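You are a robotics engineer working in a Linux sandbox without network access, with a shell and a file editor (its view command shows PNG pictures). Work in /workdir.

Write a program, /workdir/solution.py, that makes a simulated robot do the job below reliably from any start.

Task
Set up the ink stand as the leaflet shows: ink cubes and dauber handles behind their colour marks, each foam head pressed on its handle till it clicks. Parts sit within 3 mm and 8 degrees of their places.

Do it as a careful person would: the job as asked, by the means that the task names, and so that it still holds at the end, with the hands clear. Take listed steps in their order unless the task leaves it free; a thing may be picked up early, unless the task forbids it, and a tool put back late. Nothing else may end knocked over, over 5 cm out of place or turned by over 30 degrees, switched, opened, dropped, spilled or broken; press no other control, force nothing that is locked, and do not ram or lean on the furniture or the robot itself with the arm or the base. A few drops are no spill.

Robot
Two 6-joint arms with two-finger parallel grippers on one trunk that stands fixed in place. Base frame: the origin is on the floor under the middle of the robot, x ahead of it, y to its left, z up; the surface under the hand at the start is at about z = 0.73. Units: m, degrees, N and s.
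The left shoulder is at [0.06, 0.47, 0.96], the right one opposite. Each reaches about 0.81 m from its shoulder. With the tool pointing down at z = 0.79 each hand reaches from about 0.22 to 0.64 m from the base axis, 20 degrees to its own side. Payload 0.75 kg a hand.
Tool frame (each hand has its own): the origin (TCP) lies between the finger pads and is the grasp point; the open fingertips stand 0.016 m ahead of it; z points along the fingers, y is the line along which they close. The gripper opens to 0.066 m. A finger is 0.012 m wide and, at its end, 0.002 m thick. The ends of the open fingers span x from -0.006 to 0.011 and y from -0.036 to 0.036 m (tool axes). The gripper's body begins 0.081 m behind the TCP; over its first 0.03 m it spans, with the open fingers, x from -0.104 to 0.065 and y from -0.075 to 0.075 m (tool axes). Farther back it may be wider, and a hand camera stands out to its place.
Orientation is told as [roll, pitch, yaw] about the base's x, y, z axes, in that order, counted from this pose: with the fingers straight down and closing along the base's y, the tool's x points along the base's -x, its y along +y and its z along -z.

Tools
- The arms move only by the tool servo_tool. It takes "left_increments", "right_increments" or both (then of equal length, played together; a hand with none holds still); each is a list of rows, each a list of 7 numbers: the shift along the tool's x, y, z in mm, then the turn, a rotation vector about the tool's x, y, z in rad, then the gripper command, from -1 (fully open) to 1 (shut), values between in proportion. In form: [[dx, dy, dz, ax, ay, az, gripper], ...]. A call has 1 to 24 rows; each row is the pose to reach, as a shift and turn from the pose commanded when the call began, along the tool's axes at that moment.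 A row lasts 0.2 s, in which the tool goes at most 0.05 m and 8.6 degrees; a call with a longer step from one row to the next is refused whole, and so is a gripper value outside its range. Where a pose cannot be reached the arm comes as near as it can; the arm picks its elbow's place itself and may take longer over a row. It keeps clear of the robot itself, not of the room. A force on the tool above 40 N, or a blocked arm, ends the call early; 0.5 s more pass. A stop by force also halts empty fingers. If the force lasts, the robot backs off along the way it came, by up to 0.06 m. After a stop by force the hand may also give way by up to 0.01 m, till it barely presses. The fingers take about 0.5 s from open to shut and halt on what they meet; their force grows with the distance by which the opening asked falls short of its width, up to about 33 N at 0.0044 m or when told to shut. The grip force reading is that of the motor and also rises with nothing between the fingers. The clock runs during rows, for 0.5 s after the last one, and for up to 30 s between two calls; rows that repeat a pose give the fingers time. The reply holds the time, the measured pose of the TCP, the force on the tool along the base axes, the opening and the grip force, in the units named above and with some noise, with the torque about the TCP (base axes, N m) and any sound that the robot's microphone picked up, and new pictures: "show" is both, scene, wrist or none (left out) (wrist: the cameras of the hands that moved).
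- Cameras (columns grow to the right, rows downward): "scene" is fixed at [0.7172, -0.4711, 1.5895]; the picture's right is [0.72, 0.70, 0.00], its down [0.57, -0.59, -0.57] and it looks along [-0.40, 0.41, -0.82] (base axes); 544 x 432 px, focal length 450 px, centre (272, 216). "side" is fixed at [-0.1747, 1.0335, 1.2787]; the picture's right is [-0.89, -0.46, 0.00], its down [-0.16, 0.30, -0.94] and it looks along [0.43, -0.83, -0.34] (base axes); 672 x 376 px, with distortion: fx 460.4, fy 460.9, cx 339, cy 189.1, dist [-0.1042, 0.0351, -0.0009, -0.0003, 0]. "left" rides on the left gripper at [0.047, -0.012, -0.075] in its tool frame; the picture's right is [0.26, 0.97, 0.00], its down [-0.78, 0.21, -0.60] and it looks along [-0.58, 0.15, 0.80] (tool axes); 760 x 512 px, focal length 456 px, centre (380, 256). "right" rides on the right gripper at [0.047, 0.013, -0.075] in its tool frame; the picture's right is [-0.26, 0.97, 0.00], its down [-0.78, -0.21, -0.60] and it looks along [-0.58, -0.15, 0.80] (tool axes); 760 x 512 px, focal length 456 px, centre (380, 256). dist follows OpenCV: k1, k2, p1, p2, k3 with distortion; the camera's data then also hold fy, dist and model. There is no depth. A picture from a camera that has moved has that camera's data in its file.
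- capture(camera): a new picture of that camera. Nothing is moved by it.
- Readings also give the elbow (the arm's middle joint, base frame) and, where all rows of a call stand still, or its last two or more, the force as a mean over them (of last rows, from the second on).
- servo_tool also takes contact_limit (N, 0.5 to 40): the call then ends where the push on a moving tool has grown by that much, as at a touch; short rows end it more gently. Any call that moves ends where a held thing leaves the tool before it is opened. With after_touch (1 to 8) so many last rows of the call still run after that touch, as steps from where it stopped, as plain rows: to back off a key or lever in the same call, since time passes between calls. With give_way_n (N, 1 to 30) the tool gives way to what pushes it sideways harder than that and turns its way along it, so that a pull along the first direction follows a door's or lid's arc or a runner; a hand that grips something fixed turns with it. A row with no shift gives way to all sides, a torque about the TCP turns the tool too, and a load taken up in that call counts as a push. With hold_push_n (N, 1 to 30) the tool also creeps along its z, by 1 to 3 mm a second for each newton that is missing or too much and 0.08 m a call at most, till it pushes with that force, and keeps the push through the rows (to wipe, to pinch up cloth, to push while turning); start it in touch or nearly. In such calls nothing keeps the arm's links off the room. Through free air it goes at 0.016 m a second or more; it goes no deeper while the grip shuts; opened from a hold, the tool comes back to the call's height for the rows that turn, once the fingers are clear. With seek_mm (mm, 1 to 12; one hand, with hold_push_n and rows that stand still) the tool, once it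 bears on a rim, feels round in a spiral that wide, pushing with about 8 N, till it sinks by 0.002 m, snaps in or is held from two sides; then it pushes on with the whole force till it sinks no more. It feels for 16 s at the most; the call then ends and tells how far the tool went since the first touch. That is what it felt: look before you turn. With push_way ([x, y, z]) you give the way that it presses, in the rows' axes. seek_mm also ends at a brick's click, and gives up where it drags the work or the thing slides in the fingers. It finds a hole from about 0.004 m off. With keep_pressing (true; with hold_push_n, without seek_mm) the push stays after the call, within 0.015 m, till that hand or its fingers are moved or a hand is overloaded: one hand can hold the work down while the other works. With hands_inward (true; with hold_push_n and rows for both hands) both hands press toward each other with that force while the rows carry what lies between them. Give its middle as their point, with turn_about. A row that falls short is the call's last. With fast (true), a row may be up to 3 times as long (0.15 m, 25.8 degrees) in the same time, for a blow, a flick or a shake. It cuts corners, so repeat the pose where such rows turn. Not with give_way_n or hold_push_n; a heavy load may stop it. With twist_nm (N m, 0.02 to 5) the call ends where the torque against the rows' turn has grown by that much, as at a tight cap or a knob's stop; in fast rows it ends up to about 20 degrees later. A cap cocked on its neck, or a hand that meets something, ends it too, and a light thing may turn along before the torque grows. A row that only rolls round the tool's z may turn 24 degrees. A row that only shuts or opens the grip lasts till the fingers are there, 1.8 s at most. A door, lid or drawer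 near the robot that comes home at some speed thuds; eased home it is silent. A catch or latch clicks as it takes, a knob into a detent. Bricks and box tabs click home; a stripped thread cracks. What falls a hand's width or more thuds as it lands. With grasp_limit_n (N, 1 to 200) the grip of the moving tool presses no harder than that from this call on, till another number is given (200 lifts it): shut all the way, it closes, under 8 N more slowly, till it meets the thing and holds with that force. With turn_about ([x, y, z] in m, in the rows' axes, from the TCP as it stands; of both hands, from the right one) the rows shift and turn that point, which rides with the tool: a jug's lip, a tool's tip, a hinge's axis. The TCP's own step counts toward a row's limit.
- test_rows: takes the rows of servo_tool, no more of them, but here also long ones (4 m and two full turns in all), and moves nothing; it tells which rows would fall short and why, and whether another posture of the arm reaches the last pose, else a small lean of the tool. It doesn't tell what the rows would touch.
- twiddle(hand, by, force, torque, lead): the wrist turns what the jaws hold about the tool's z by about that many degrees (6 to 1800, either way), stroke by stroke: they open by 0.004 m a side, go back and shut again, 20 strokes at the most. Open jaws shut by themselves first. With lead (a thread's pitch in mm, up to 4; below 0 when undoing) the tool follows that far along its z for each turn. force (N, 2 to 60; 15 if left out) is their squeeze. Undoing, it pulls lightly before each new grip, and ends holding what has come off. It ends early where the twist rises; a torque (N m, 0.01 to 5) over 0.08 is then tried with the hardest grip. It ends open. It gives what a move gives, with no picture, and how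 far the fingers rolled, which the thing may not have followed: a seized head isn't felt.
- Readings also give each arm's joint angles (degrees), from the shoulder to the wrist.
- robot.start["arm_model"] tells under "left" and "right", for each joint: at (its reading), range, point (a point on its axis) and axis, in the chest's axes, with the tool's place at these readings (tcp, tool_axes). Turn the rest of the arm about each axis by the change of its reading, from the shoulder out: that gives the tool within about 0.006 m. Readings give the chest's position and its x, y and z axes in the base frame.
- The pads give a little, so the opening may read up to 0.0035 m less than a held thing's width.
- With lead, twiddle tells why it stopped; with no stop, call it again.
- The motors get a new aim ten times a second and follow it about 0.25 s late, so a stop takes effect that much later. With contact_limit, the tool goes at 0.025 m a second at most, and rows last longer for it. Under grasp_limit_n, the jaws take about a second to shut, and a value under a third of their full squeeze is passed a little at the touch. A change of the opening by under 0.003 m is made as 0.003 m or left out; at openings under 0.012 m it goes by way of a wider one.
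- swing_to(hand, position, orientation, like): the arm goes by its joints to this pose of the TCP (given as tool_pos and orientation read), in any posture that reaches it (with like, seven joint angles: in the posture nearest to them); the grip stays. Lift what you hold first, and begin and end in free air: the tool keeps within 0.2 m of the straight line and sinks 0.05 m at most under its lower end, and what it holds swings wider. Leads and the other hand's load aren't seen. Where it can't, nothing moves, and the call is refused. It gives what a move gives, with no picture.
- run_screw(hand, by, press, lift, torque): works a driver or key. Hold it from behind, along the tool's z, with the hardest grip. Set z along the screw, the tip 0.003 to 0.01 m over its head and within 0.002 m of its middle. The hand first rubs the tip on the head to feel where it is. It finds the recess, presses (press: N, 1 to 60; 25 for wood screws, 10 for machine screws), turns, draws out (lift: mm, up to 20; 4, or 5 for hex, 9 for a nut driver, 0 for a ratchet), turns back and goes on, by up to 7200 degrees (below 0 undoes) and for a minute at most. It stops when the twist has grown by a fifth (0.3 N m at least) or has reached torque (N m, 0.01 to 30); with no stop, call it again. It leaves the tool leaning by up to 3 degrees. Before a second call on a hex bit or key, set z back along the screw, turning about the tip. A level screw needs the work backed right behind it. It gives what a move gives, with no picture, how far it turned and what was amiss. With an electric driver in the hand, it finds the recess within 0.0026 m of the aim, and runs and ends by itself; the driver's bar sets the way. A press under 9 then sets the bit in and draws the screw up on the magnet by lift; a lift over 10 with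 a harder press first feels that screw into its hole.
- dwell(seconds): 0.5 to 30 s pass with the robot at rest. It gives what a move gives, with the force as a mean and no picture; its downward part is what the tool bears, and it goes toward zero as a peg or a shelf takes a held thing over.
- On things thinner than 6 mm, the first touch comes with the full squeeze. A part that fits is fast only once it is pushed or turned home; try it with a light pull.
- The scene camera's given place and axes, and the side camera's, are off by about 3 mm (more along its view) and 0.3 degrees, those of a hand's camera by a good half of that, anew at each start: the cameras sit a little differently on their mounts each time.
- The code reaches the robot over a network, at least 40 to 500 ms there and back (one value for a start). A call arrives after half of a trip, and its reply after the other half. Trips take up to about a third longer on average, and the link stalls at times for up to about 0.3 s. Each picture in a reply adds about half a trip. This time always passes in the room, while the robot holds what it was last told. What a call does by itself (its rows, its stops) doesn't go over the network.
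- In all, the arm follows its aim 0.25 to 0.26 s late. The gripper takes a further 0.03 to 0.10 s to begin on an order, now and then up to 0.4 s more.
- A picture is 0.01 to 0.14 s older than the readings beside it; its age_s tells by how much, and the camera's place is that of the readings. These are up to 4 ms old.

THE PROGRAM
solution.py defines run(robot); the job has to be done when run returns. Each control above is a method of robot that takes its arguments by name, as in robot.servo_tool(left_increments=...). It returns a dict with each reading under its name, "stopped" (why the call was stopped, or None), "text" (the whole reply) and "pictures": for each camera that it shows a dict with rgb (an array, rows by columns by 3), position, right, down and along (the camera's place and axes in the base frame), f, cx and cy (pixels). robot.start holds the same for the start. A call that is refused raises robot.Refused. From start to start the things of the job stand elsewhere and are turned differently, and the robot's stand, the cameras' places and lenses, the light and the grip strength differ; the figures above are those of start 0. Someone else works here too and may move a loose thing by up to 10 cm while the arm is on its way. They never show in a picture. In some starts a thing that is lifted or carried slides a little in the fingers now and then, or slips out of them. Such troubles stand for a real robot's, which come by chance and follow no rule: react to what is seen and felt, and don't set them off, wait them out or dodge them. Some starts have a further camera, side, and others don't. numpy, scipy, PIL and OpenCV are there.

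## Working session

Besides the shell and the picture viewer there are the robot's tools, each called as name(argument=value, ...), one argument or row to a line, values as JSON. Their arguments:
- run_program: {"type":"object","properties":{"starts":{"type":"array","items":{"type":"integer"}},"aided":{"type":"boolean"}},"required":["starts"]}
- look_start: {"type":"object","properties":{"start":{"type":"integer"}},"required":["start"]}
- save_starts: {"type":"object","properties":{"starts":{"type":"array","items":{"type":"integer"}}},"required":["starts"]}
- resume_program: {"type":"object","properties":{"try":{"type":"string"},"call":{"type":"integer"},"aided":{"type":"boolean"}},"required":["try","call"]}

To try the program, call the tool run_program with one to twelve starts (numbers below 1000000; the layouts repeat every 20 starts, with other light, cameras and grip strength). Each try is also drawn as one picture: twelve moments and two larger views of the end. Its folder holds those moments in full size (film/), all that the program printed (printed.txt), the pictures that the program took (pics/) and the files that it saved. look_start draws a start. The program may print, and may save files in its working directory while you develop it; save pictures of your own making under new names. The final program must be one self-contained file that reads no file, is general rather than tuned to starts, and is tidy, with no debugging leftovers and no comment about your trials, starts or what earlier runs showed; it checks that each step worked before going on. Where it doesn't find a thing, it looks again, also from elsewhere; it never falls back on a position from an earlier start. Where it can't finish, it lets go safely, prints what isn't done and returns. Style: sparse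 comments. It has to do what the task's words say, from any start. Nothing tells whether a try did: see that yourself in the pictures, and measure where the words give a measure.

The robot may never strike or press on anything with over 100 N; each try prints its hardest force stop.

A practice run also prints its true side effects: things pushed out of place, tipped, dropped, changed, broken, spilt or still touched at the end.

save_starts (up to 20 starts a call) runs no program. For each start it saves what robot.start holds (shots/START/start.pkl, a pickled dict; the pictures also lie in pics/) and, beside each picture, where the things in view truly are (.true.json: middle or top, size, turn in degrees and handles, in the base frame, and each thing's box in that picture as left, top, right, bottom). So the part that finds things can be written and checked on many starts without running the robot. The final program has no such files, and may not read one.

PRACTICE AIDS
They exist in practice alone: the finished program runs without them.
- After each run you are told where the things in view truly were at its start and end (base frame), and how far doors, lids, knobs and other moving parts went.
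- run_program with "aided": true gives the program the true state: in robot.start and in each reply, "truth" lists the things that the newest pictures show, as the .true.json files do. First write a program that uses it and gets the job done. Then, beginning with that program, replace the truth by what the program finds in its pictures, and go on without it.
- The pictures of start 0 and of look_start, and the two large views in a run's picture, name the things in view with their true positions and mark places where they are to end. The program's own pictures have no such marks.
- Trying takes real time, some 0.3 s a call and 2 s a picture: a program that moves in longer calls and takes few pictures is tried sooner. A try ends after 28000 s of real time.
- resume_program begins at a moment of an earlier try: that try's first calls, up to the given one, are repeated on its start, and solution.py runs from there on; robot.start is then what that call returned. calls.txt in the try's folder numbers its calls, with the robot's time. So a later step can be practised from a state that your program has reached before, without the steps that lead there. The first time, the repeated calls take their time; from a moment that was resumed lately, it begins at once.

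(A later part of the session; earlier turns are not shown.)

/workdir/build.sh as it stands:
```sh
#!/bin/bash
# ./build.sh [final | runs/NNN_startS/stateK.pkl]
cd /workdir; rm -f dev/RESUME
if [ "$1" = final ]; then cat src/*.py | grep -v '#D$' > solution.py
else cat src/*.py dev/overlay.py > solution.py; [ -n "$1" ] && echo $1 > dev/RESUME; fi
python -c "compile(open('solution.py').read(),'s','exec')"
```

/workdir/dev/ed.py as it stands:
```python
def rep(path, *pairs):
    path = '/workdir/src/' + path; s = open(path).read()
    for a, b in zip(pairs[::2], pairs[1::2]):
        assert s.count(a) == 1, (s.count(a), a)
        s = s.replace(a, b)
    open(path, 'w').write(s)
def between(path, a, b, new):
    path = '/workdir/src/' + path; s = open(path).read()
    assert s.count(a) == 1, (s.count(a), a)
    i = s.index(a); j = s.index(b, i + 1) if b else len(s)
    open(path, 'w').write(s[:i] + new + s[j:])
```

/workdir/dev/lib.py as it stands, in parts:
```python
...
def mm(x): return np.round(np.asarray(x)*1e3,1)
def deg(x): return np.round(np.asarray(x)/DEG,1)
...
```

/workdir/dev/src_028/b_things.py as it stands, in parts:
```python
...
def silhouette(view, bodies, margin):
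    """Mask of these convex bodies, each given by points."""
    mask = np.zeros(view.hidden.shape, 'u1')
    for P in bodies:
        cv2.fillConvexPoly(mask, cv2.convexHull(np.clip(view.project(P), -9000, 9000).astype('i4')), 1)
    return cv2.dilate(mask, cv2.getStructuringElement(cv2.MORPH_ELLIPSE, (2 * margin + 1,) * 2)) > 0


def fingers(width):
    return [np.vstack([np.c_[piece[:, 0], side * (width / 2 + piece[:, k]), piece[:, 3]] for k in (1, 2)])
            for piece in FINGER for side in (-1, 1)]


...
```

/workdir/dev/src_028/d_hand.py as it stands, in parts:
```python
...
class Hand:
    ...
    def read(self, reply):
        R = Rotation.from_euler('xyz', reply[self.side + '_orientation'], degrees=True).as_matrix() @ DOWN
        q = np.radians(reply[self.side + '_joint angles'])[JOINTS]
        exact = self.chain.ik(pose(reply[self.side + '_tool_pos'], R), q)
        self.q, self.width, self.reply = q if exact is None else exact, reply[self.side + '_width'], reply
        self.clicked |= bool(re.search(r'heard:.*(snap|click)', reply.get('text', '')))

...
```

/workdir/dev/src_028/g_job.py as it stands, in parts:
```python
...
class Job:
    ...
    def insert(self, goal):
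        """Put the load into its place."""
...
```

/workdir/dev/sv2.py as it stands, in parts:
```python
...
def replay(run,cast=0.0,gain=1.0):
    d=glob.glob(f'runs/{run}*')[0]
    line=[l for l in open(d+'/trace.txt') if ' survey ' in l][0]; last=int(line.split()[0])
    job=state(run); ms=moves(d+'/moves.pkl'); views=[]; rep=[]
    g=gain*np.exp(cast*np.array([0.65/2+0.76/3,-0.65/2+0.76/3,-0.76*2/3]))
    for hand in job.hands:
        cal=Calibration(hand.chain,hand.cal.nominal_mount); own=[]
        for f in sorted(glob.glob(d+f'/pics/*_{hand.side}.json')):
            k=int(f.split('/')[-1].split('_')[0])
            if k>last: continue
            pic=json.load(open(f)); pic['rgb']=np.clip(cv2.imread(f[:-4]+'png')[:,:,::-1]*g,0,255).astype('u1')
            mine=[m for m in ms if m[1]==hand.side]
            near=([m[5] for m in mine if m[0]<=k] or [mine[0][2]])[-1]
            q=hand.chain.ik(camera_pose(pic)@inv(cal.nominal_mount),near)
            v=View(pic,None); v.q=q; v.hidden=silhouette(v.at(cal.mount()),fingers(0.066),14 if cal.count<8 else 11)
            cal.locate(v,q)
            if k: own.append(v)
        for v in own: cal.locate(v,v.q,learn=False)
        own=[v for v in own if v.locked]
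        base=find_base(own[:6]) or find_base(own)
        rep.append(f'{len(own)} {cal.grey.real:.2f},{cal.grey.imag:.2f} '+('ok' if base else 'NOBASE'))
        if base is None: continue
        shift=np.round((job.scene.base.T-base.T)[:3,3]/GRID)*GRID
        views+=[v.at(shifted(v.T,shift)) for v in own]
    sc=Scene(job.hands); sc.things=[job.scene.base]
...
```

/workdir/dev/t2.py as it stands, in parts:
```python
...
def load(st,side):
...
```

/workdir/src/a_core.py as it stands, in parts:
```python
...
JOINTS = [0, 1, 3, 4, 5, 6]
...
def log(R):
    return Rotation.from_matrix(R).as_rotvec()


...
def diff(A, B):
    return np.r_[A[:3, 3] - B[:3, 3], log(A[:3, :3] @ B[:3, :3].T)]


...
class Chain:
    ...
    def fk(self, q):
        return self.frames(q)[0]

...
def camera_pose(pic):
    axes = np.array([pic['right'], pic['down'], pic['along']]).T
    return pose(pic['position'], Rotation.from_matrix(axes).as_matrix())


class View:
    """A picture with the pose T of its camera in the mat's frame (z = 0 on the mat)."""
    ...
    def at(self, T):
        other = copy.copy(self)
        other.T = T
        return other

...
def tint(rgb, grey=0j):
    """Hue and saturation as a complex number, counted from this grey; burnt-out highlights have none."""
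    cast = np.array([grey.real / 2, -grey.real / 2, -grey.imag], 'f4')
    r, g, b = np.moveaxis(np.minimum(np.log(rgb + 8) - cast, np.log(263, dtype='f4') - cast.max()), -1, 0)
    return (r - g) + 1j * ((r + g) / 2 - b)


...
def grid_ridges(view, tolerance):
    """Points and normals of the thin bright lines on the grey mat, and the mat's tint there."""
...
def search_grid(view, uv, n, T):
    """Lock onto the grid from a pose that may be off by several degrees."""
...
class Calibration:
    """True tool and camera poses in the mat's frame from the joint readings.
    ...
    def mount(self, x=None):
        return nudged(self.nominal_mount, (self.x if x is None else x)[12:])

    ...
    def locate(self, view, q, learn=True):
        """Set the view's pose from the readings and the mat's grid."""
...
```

```bash
cd /workdir && python - <<'E'
s=open('dev/sv2.py').read()
s=s.replace("""            if k>last: continue
            pic=json.load(open(f));""","""            pic=json.load(open(f))
            mine=[m for m in ms if m[1]==hand.side and m[0]<=last]
            cands=[m[5] for m in mine]+[mine[0][2]]
            ds=[norm(diff(hand.chain.fk(q)@cal.nominal_mount,camera_pose(pic))) for q in cands]
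            if min(ds)>0.01 or k>last*1.5: break
            near=cands[np.argmin(ds)]
            pic=pic;""").replace("""            mine=[m for m in ms if m[1]==hand.side]
            near=([m[5] for m in mine if m[0]<=k] or [mine[0][2]])[-1]
""","")
open('dev/sv2.py','w').write(s)
E
export OMP_NUM_THREADS=1 OPENBLAS_NUM_THREADS=1
python dev/sv2.py 0 1 $(ls runs | grep ^028) > v/s1.txt 2>&1 &
python dev/sv2.py 0 1 $(ls runs | grep ^027) > v/s2.txt 2>&1; wait; cat v/s1.txt v/s2.txt
```

```text
028_start100001 0.0 1.0 ['6 -0.04,-0.02 ok', '6 -0.05,-0.03 ok'] [] worst 0.18
028_start100027 0.0 1.0 ['9 -0.09,-0.07 ok', '8 -0.07,-0.00 ok'] [] worst 0.12
028_start100043 0.0 1.0 ['6 -0.02,0.02 ok', '6 -0.07,-0.01 ok'] [] worst 0.21
028_start100064 0.0 1.0 ['6 -0.06,-0.03 ok', '7 -0.04,0.02 ok'] [] worst 0.38
028_start100085 0.0 1.0 ['11 0.03,0.07 ok', '13 0.04,0.06 ok'] [] worst 0.15
028_start100100 0.0 1.0 ['6 -0.05,-0.01 ok', '7 -0.06,-0.05 ok'] [] worst 0.25
028_start100121 0.0 1.0 ['6 0.01,0.04 ok', '7 -0.05,-0.04 ok'] [] worst 0.35
028_start100147 0.0 1.0 ['8 -0.06,-0.05 ok', '6 -0.08,-0.05 ok'] [] worst 0.24
028_start100168 0.0 1.0 ['7 -0.04,-0.00 ok', '6 -0.05,-0.01 ok'] [] worst 0.33
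028_start100191 skip
028_start100214 0.0 1.0 ['6 0.02,0.03 ok', '7 -0.01,0.03 ok'] [] worst 1.39
028_start100238 0.0 1.0 ['7 0.00,0.01 ok', '7 -0.06,-0.04 ok'] [] worst 0.2
handle 25±0.7 1.20 | 55±1.1 1.22 | 80±3.3 1.25 | 148±4.4 0.66 | 242±1.4 0.87 | 316±1.8 0.65
head 27±0.3 0.74 | 48±1.1 0.67 | 74±0.9 0.64 | 140±1.5 0.31 | 254±0.7 0.39 | 317±2.0 0.34
cube 25±0.8 0.90 | 50±3.5 0.80 | 77±3.8 0.74 | 150±1.5 0.57 | 242±0.9 0.73 | 316±1.3 0.63
027_start25078 0.0 1.0 ['7 -0.02,0.00 ok', '7 -0.03,0.01 ok'] [] worst 0.35
027_start26069 0.0 1.0 ['7 -0.03,-0.01 ok', '6 -0.03,-0.01 ok'] [] worst 0.39
027_start27070 0.0 1.0 ['6 0.03,0.04 ok', '7 0.01,0.01 ok'] [] worst 0.97
027_start28071 0.0 1.0 ['7 -0.08,-0.06 ok', '7 -0.06,-0.02 ok'] [] worst 0.98
027_start29072 0.0 1.0 ['6 -0.06,-0.04 ok', '7 0.06,0.14 ok'] [] worst 0.31
027_start30073 0.0 1.0 ['8 -0.02,0.03 ok', '6 -0.05,-0.00 ok'] [] worst 0.46
027_start31074 0.0 1.0 ['6 -0.05,-0.03 ok', '6 -0.04,0.00 ok'] [] worst 0.29
027_start32075 0.0 1.0 ['6 -0.01,0.05 ok', '6 -0.02,0.05 ok'] [] worst 0.28
027_start33076 0.0 1.0 ['7 -0.06,-0.07 ok', '7 -0.05,-0.08 ok'] [] worst 0.21
027_start34077 0.0 1.0 ['0 0.00,0.00 NOBASE', '6 0.02,0.04 ok'] ['no red cube', 'no yellow handle', 'no purple handle', 'no orange handle', 'no red handle', 'no orange cube', 'no yellow cube', 'no orange head', 'no yellow head', 'no red head'] worst 0.14
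027_start35063 0.0 1.0 ['6 -0.02,0.00 ok', '7 0.01,0.05 ok'] [] worst 0.3
027_start36079 0.0 1.0 ['6 -0.02,0.02 ok', '6 -0.03,0.01 ok'] [] worst 0.22
handle 24±0.7 1.25 | 55±0.8 1.23 | 79±0.9 1.30 | 150±2.7 0.67 | 241±1.4 0.90 | 315±1.3 0.72
head 27±0.5 0.72 | 46±1.4 0.63 | 74±1.6 0.62 | 141±1.6 0.32 | 254±0.5 0.40 | 318±2.6 0.34
cube 25±0.5 0.89 | 52±4.6 0.79 | 77±4.5 0.73 | 151±1.7 0.61 | 243±1.5 0.76 | 317±2.3 0.67
```

```bash
cd /workdir && sed -i 's/if min(ds)>0.01 or k>last\*1.5: break/if k and (min(ds)>0.01 or k>last*1.5): break/' dev/sv2.py
export OMP_NUM_THREADS=1 OPENBLAS_NUM_THREADS=1
R="027_start34077 028_start100001 028_start100027 028_start100043 028_start100064 028_start100085 028_start100100 028_start100214 027_start27070"
python dev/sv2.py 0.28 1.15 $R > v/s1.txt 2>&1 &
python dev/sv2.py -0.28 1.15 $R > v/s2.txt 2>&1; wait; cat v/s1.txt v/s2.txt
```

```text
027_start34077 0.28 1.15 ['6 0.22,0.25 ok', '6 0.18,0.23 ok'] [] worst 0.59
028_start100001 0.28 1.15 ['6 0.14,0.19 ok', '6 0.12,0.17 ok'] [] worst 0.33
028_start100027 0.28 1.15 ['9 0.09,0.13 ok', '8 0.10,0.20 ok'] [] worst 0.48
028_start100043 0.28 1.15 ['6 0.15,0.22 ok', '6 0.10,0.19 ok'] [] worst 0.37
028_start100064 0.28 1.15 ['6 0.11,0.18 ok', '7 0.14,0.22 ok'] [] worst 0.88
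028_start100085 0.28 1.15 ['11 0.20,0.27 ok', '13 0.22,0.26 ok'] [] worst 0.53
028_start100100 0.28 1.15 ['6 0.12,0.19 ok', '7 0.11,0.16 ok'] [] worst 0.46
028_start100214 0.28 1.15 ['6 0.19,0.23 ok', '7 0.16,0.23 ok'] [] worst 1.19
027_start27070 0.28 1.15 ['6 0.20,0.25 ok', '7 0.18,0.21 ok'] [] worst 0.71
handle 24±0.5 1.22 | 54±2.5 1.20 | 79±3.5 1.21 | 150±3.7 0.68 | 242±1.4 0.87 | 316±2.4 0.68
head 27±1.3 0.81 | 45±1.3 0.54 | 73±5.3 0.55 | 143±1.6 0.33 | 254±2.8 0.40 | 317±2.1 0.36
cube 26±1.5 0.79 | 52±2.2 1.08 | 74±1.3 0.88 | 151±2.2 0.56 | 238±3.3 0.70 | 317±5.1 0.64
027_start34077 -0.28 1.15 ['6 -0.12,-0.16 ok', '6 -0.16,-0.18 ok'] [] worst 0.59
028_start100001 -0.28 1.15 ['6 -0.21,-0.22 ok', '6 -0.23,-0.24 ok'] [] worst 0.67
028_start100027 -0.28 1.15 ['9 -0.26,-0.27 ok', '8 -0.24,-0.20 ok'] [] worst 0.92
028_start100043 -0.28 1.15 ['6 -0.20,-0.19 ok', '6 -0.24,-0.21 ok'] [] worst 1.26
028_start100064 -0.28 1.15 ['6 -0.24,-0.23 NOBASE', '7 -0.21,-0.18 ok'] ['no red cube', 'no yellow cube', 'no orange handle', 'no yellow head', 'no orange cube'] worst 0.76
028_start100085 -0.28 1.15 ['11 -0.14,-0.13 ok', '13 -0.13,-0.14 ok'] [] worst 0.31
028_start100100 -0.28 1.15 ['6 -0.22,-0.21 ok', '7 -0.24,-0.25 ok'] ['no orange cube'] worst 0.25
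028_start100214 -0.28 1.15 ['6 -0.16,-0.17 ok', '7 -0.18,-0.18 ok'] ['no yellow cube'] worst 1.19
027_start27070 -0.28 1.15 ['6 -0.14,-0.16 ok', '7 -0.17,-0.19 ok'] [] worst 0.23
handle 25±0.7 1.20 | 56±1.1 1.20 | 80±3.6 1.19 | 148±4.1 0.68 | 243±3.6 0.87 | 317±5.3 0.67
head 27±0.6 0.71 | 57±3.2 0.60 | 79±2.0 0.74 | 141±1.1 0.33 | 255±1.4 0.40 | 317±2.3 0.36
cube 25±0.9 0.70 | 54±5.0 0.69 | 74±1.8 0.86 | 150±2.4 0.58 | 244±1.7 0.77 | 316±5.7 0.62
```

```bash
cd /workdir && python - <<'E'
import sys; sys.path.insert(0,'dev')
from ed import *
between('a_core.py','def tint(','def middling','''def tint(rgb, grey=0j):
    """Hue and saturation as a complex number, counted from this grey. A burnt-out channel counts as the brightest."""
    levels = np.log(rgb + 8) - np.array([grey.real / 2, -grey.real / 2, -grey.imag], 'f4')
    r, g, b = np.moveaxis(np.where(rgb > 248, levels.max(-1, keepdims=True), levels), -1, 0)
    return (r - g) + 1j * ((r + g) / 2 - b)


''')
E
export OMP_NUM_THREADS=1 OPENBLAS_NUM_THREADS=1
R="027_start34077 028_start100001 028_start100027 028_start100043 028_start100064 028_start100085 028_start100100 028_start100214 027_start27070"
python dev/sv2.py 0.28 1.15 $R > v/s1.txt 2>&1 &
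python dev/sv2.py -0.28 1.15 $R > v/s2.txt 2>&1; wait; cat v/s1.txt v/s2.txt
python dev/sv2.py 0 1.45 $R > v/s1.txt 2>&1 &
python dev/sv2.py 0 0.65 $R > v/s2.txt 2>&1; wait; cat v/s1.txt v/s2.txt
```

```text
027_start34077 0.28 1.15 ['6 0.22,0.25 ok', '6 0.18,0.23 ok'] [] worst 0.6
028_start100001 0.28 1.15 ['6 0.14,0.19 ok', '6 0.12,0.17 ok'] [] worst 0.29
028_start100027 0.28 1.15 ['9 0.09,0.13 ok', '8 0.10,0.20 ok'] [] worst 0.48
028_start100043 0.28 1.15 ['6 0.15,0.22 ok', '6 0.10,0.19 ok'] [] worst 0.37
028_start100064 0.28 1.15 ['6 0.11,0.18 ok', '7 0.14,0.22 ok'] [] worst 0.88
028_start100085 0.28 1.15 ['11 0.20,0.27 ok', '13 0.22,0.26 ok'] [] worst 0.55
028_start100100 0.28 1.15 ['6 0.12,0.19 ok', '7 0.11,0.16 ok'] [] worst 0.46
028_start100214 0.28 1.15 ['6 0.19,0.23 ok', '7 0.16,0.23 ok'] [] worst 1.19
027_start27070 0.28 1.15 ['6 0.20,0.25 ok', '7 0.18,0.21 ok'] [] worst 0.64
handle 24±0.6 1.22 | 53±2.5 1.20 | 79±3.5 1.21 | 150±3.8 0.68 | 242±1.6 0.87 | 316±1.7 0.70
head 27±1.4 0.81 | 45±1.2 0.54 | 73±5.3 0.57 | 143±1.6 0.33 | 254±1.0 0.41 | 317±2.5 0.37
cube 26±1.5 0.79 | 51±2.2 1.04 | 74±1.3 0.88 | 151±1.8 0.58 | 242±0.9 0.74 | 317±5.4 0.66
027_start34077 -0.28 1.15 ['6 -0.12,-0.16 ok', '6 -0.16,-0.18 ok'] [] worst 0.6
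028_start100001 -0.28 1.15 ['6 -0.21,-0.22 ok', '6 -0.23,-0.24 ok'] [] worst 0.22
028_start100027 -0.28 1.15 ['9 -0.26,-0.27 ok', '8 -0.24,-0.20 ok'] [] worst 0.16
028_start100043 -0.28 1.15 ['6 -0.20,-0.19 ok', '6 -0.24,-0.21 ok'] [] worst 0.15
028_start100064 -0.28 1.15 ['6 -0.24,-0.23 ok', '7 -0.21,-0.18 ok'] ['no yellow cube'] worst 0.22
028_start100085 -0.28 1.15 ['11 -0.14,-0.13 ok', '13 -0.13,-0.14 ok'] [] worst 0.2
028_start100100 -0.28 1.15 ['6 -0.22,-0.21 ok', '7 -0.24,-0.25 ok'] [] worst 0.25
028_start100214 -0.28 1.15 ['6 -0.16,-0.17 ok', '7 -0.18,-0.18 ok'] ['no yellow cube'] worst 1.19
027_start27070 -0.28 1.15 ['6 -0.14,-0.16 ok', '7 -0.17,-0.19 ok'] [] worst 0.23
handle 25±0.7 1.20 | 55±1.1 1.22 | 78±3.6 1.23 | 148±4.1 0.68 | 243±3.7 0.84 | 317±5.3 0.67
head 27±0.3 0.81 | 50±1.7 0.70 | 75±1.3 0.76 | 141±1.3 0.33 | 255±1.3 0.40 | 317±2.3 0.36
cube 25±0.7 0.87 | 55±3.0 0.74 | 74±1.6 0.89 | 149±2.4 0.58 | 244±1.7 0.77 | 316±5.7 0.64
027_start34077 0.0 1.45 ['6 0.05,0.04 ok', '6 0.00,0.02 ok'] ['no orange cube', 'WRONG yellow cube'] worst 0.78
028_start100001 0.0 1.45 ['6 -0.04,-0.02 ok', '5 -0.06,-0.03 ok'] ['no orange cube'] worst 0.43
028_start100027 0.0 1.45 ['9 -0.09,-0.07 ok', '8 -0.07,0.00 ok'] [] worst 0.47
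028_start100043 0.0 1.45 ['6 -0.02,0.02 ok', '6 -0.07,-0.01 ok'] [] worst 0.28
028_start100064 0.0 1.45 ['6 -0.06,-0.02 NOBASE', '7 -0.04,0.02 ok'] ['no red cube', 'no yellow cube', 'no orange handle', 'no yellow head', 'no orange cube', 'no orange head'] worst 1.19
028_start100085 0.0 1.45 ['11 0.03,0.07 ok', '13 0.04,0.06 ok'] [] worst 0.45
028_start100100 0.0 1.45 ['6 -0.05,-0.01 ok', '7 -0.06,-0.05 ok'] [] worst 0.45
028_start100214 0.0 1.45 ['6 0.02,0.03 ok', '7 -0.01,0.03 ok'] ['no yellow cube', 'no orange cube'] worst 1.19
027_start27070 0.0 1.45 ['6 0.03,0.04 ok', '7 0.00,0.00 ok'] [] worst 0.6
handle 25±0.7 1.19 | 54±1.6 1.23 | 79±4.5 1.22 | 150±3.9 0.70 | 242±4.8 0.87 | 316±1.7 0.68
head 27±1.2 0.73 | 46±1.1 0.55 | 72±2.8 0.38 | 143±1.4 0.39 | 255±1.6 0.41 | 317±2.8 0.37
cube 27±1.6 0.87 | 51±1.6 0.93 | 74±1.9 0.97 | 151±3.0 0.58 | 242±2.6 0.80 | 316±6.2 0.60
027_start34077 0.0 0.65 ['6 0.05,0.05 ok', '6 0.02,0.04 ok'] ['no yellow cube'] worst 2.46
028_start100001 0.0 0.65 ['6 -0.04,-0.02 ok', '6 -0.05,-0.03 ok'] [] worst 1.0
028_start100027 0.0 0.65 ['9 -0.08,-0.07 ok', '8 -0.07,-0.00 ok'] ['no blue head', 'no green head'] worst 0.1
028_start100043 0.0 0.65 ['6 -0.02,0.02 ok', '6 -0.07,-0.01 ok'] ['no green head', 'no purple head'] worst 0.15
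028_start100064 0.0 0.65 ['6 -0.06,-0.03 ok', '7 -0.04,0.02 ok'] [] worst 0.17
028_start100085 0.0 0.65 ['11 0.03,0.07 ok', '13 0.04,0.06 ok'] [] worst 0.11
028_start100100 0.0 0.65 ['6 -0.05,-0.01 ok', '7 -0.06,-0.04 ok'] [] worst 0.15
028_start100214 0.0 0.65 ['6 0.02,0.03 ok', '7 -0.01,0.03 ok'] [] worst 2.05
027_start27070 0.0 0.65 ['6 0.03,0.04 ok', '7 0.01,0.01 ok'] [] worst 0.97
handle 25±0.6 1.13 | 54±1.2 1.15 | 78±3.8 1.13 | 149±3.9 0.65 | 242±2.4 0.81 | 316±2.5 0.65
head 28±0.4 0.65 | 49±0.7 0.65 | 77±3.6 0.55 | 142±1.9 0.31 | 255±0.7 0.39 | 317±3.3 0.33
cube 25±0.6 0.84 | 55±6.5 0.57 | 81±5.3 0.52 | 151±1.7 0.55 | 243±1.0 0.71 | 317±3.2 0.63
```

```bash
cd /workdir && cat > dev/cast5.py <<'E'
from lib import *
out=pickle.load(open('v/cast.pkl','rb'))
rows=[]
for k,o in out.items():
    st=pickle.load(open(f'shots/{k[0]}/start.pkl','rb'))
    v=View(st['pictures'][k[1]],o['T'])
    ch=Chain(st,k[1]); q=np.radians(st[k[1]+'_joint angles'])[JOINTS]
    cal=Calibration(ch,inv(ch.fk(q))@camera_pose(st['pictures'][k[1]]))
    v.hidden=silhouette(v.at(cal.mount()),fingers(0.066),14)
    cal.locate(v,q)
    vis=~v.hidden
    m=np.abs(tint(v.rgb.astype('f4'),v.grey))<0.08
    rows.append((k,v.firm,np.round(v.grey,2),round((v.rgb[...,1][vis]>250).mean(),2),np.percentile(v.rgb[...,1][vis&m],[10,50])))
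print(sum(r[1] for r in rows),[r[0] for r in rows if not r[1]])
for r in sorted(rows,key=lambda r:-r[3])[:14]: print(r)
print()
for r in sorted(rows,key=lambda r:r[4][1])[:8]: print(r)
E
python dev/cast5.py; ./build.sh; python dev/lint.py
```

```text
232 [('16', 'left'), ('18', 'left'), ('2', 'right'), ('200006', 'right'), ('200026', 'right'), ('200066', 'right'), ('200086', 'right'), ('6', 'right')]
(('200099', 'left'), np.True_, np.complex64(-0.03-0.01j), np.float64(0.41), array([154., 210.]))
(('6', 'left'), np.True_, np.complex64(-0.05-0.01j), np.float64(0.33), array([125., 168.]))
(('15', 'right'), np.True_, np.complex64(0.01+0.04j), np.float64(0.24), array([131., 180.]))
(('200012', 'left'), np.True_, np.complex64(-0.06-0.03j), np.float64(0.24), array([116., 149.]))
(('200035', 'left'), np.True_, np.complex64(0.01+0j), np.float64(0.24), array([128., 157.]))
(('200087', 'left'), np.True_, np.complex64(-0.05-0j), np.float64(0.23), array([140., 168.]))
(('200018', 'right'), np.True_, np.complex64(-0.08-0.04j), np.float64(0.22), array([103., 152.]))
(('200091', 'left'), np.True_, np.complex64(-0.01+0.01j), np.float64(0.21), array([128., 159.]))
(('200021', 'right'), np.True_, np.complex64(-0.07-0.03j), np.float64(0.2), array([140., 172.]))
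(('200034', 'left'), np.True_, np.complex64(-0.03+0.01j), np.float64(0.2), array([123., 174.]))
(('8', 'right'), np.True_, np.complex64(-0+0j), np.float64(0.2), array([108., 148.]))
(('200009', 'left'), np.True_, np.complex64(-0.04+0.01j), np.float64(0.19), array([123., 151.]))
(('200020', 'right'), np.True_, np.complex64(-0.02+0.01j), np.float64(0.19), array([103., 147.]))
(('200051', 'left'), np.True_, np.complex64(-0.03-0.05j), np.float64(0.19), array([122., 155.]))

(('9', 'right'), np.True_, np.complex64(0.07j), np.float64(0.0), array([64., 83.]))
(('200032', 'right'), np.True_, np.complex64(-0+0.08j), np.float64(0.0), array([71., 86.]))
(('200090', 'right'), np.True_, np.complex64(-0.11-0.06j), np.float64(0.0), array([73., 88.]))
(('200013', 'right'), np.True_, np.complex64(-0.1-0.09j), np.float64(0.0), array([75., 90.]))
(('200062', 'left'), np.True_, np.complex64(-0.08-0.12j), np.float64(0.0), array([71., 92.]))
(('200089', 'right'), np.True_, np.complex64(-0.03+0.01j), np.float64(0.0), array([75., 93.]))
(('200042', 'right'), np.True_, np.complex64(-0.06-0.02j), np.float64(0.0), array([70., 95.]))
(('200032', 'left'), np.True_, np.complex64(-0.03+0.02j), np.float64(0.0), array([78., 96.]))
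unused globals ['PLAYS', 'SHOWN', '_init', 'shape']
unknown attrs ['Refused', '__module__', 'as_matrix', 'as_rotvec', 'default_rng', 'exists', 'integers', 'servo_tool', 'step', 'swing_to', 'uniform']
unused methods/attrs ['persistent_id', 'persistent_load']
long lines [1921, 1924, 1925, 1931, 1962]
```

```bash
cd /workdir && cat > dev/cast6.py <<'E'
from lib import *
for k in [('16', 'left'), ('18', 'left'), ('2', 'right'), ('200006', 'right'), ('200026', 'right'), ('6', 'right')]:
    st=pickle.load(open(f'shots/{k[0]}/start.pkl','rb'))
    v=View(st['pictures'][k[1]],None)
    ch=Chain(st,k[1]); q=np.radians(st[k[1]+'_joint angles'])[JOINTS]
    cal=Calibration(ch,inv(ch.fk(q))@camera_pose(st['pictures'][k[1]]))
    v.hidden=silhouette(v.at(cal.mount()),fingers(0.066),14)
    cal.locate(v,q)
    uv,n,t=grid_ridges(v,0.16)
    f=search_grid(v,uv,n,v.T)
    print(k,np.round(v.grey,2),len(uv),None if f is None else (f[2],f[3],mm(diff(f[0],v.T)[:3]),deg(diff(f[0],v.T)[3:])))
E
python dev/cast6.py
```

```text
('16', 'left') 0.07j 3783 (np.float64(0.45243065911124364), np.int64(1517), array([-12.6,  13.3, -22.2]), array([ 2.3, -1.7, -3.3]))
('18', 'left') (-0.02+0.01j) 4439 (np.float64(0.4740325865580448), np.int64(1862), array([  5.1,  14.8, -10.4]), array([ 2.3,  0.7, -3.8]))
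('2', 'right') (0.14+0.34j) 2630 (np.float64(0.5207682000893256), np.int64(1166), array([-4.5, -0. , 31. ]), array([ 2.3, -9.5,  1.5]))
('200006', 'right') (-0.01-0.01j) 3917 (np.float64(0.3777059773828756), np.int64(1169), array([  3.3,  -3.8, -20.1]), array([-4.9, -3.7,  5.9]))
('200026', 'right') (-0.05-0.06j) 3682 (np.float64(0.45468369829683697), np.int64(1495), array([ 16.5, -14.8, -18.7]), array([-4.7, -2.2,  5. ]))
('6', 'right') (-0.05+0.01j) 3828 (np.float64(0.4995510326249626), np.int64(1669), array([  7.8,   3.1, -17. ]), array([-4.8, -3.4,  4.8]))
```

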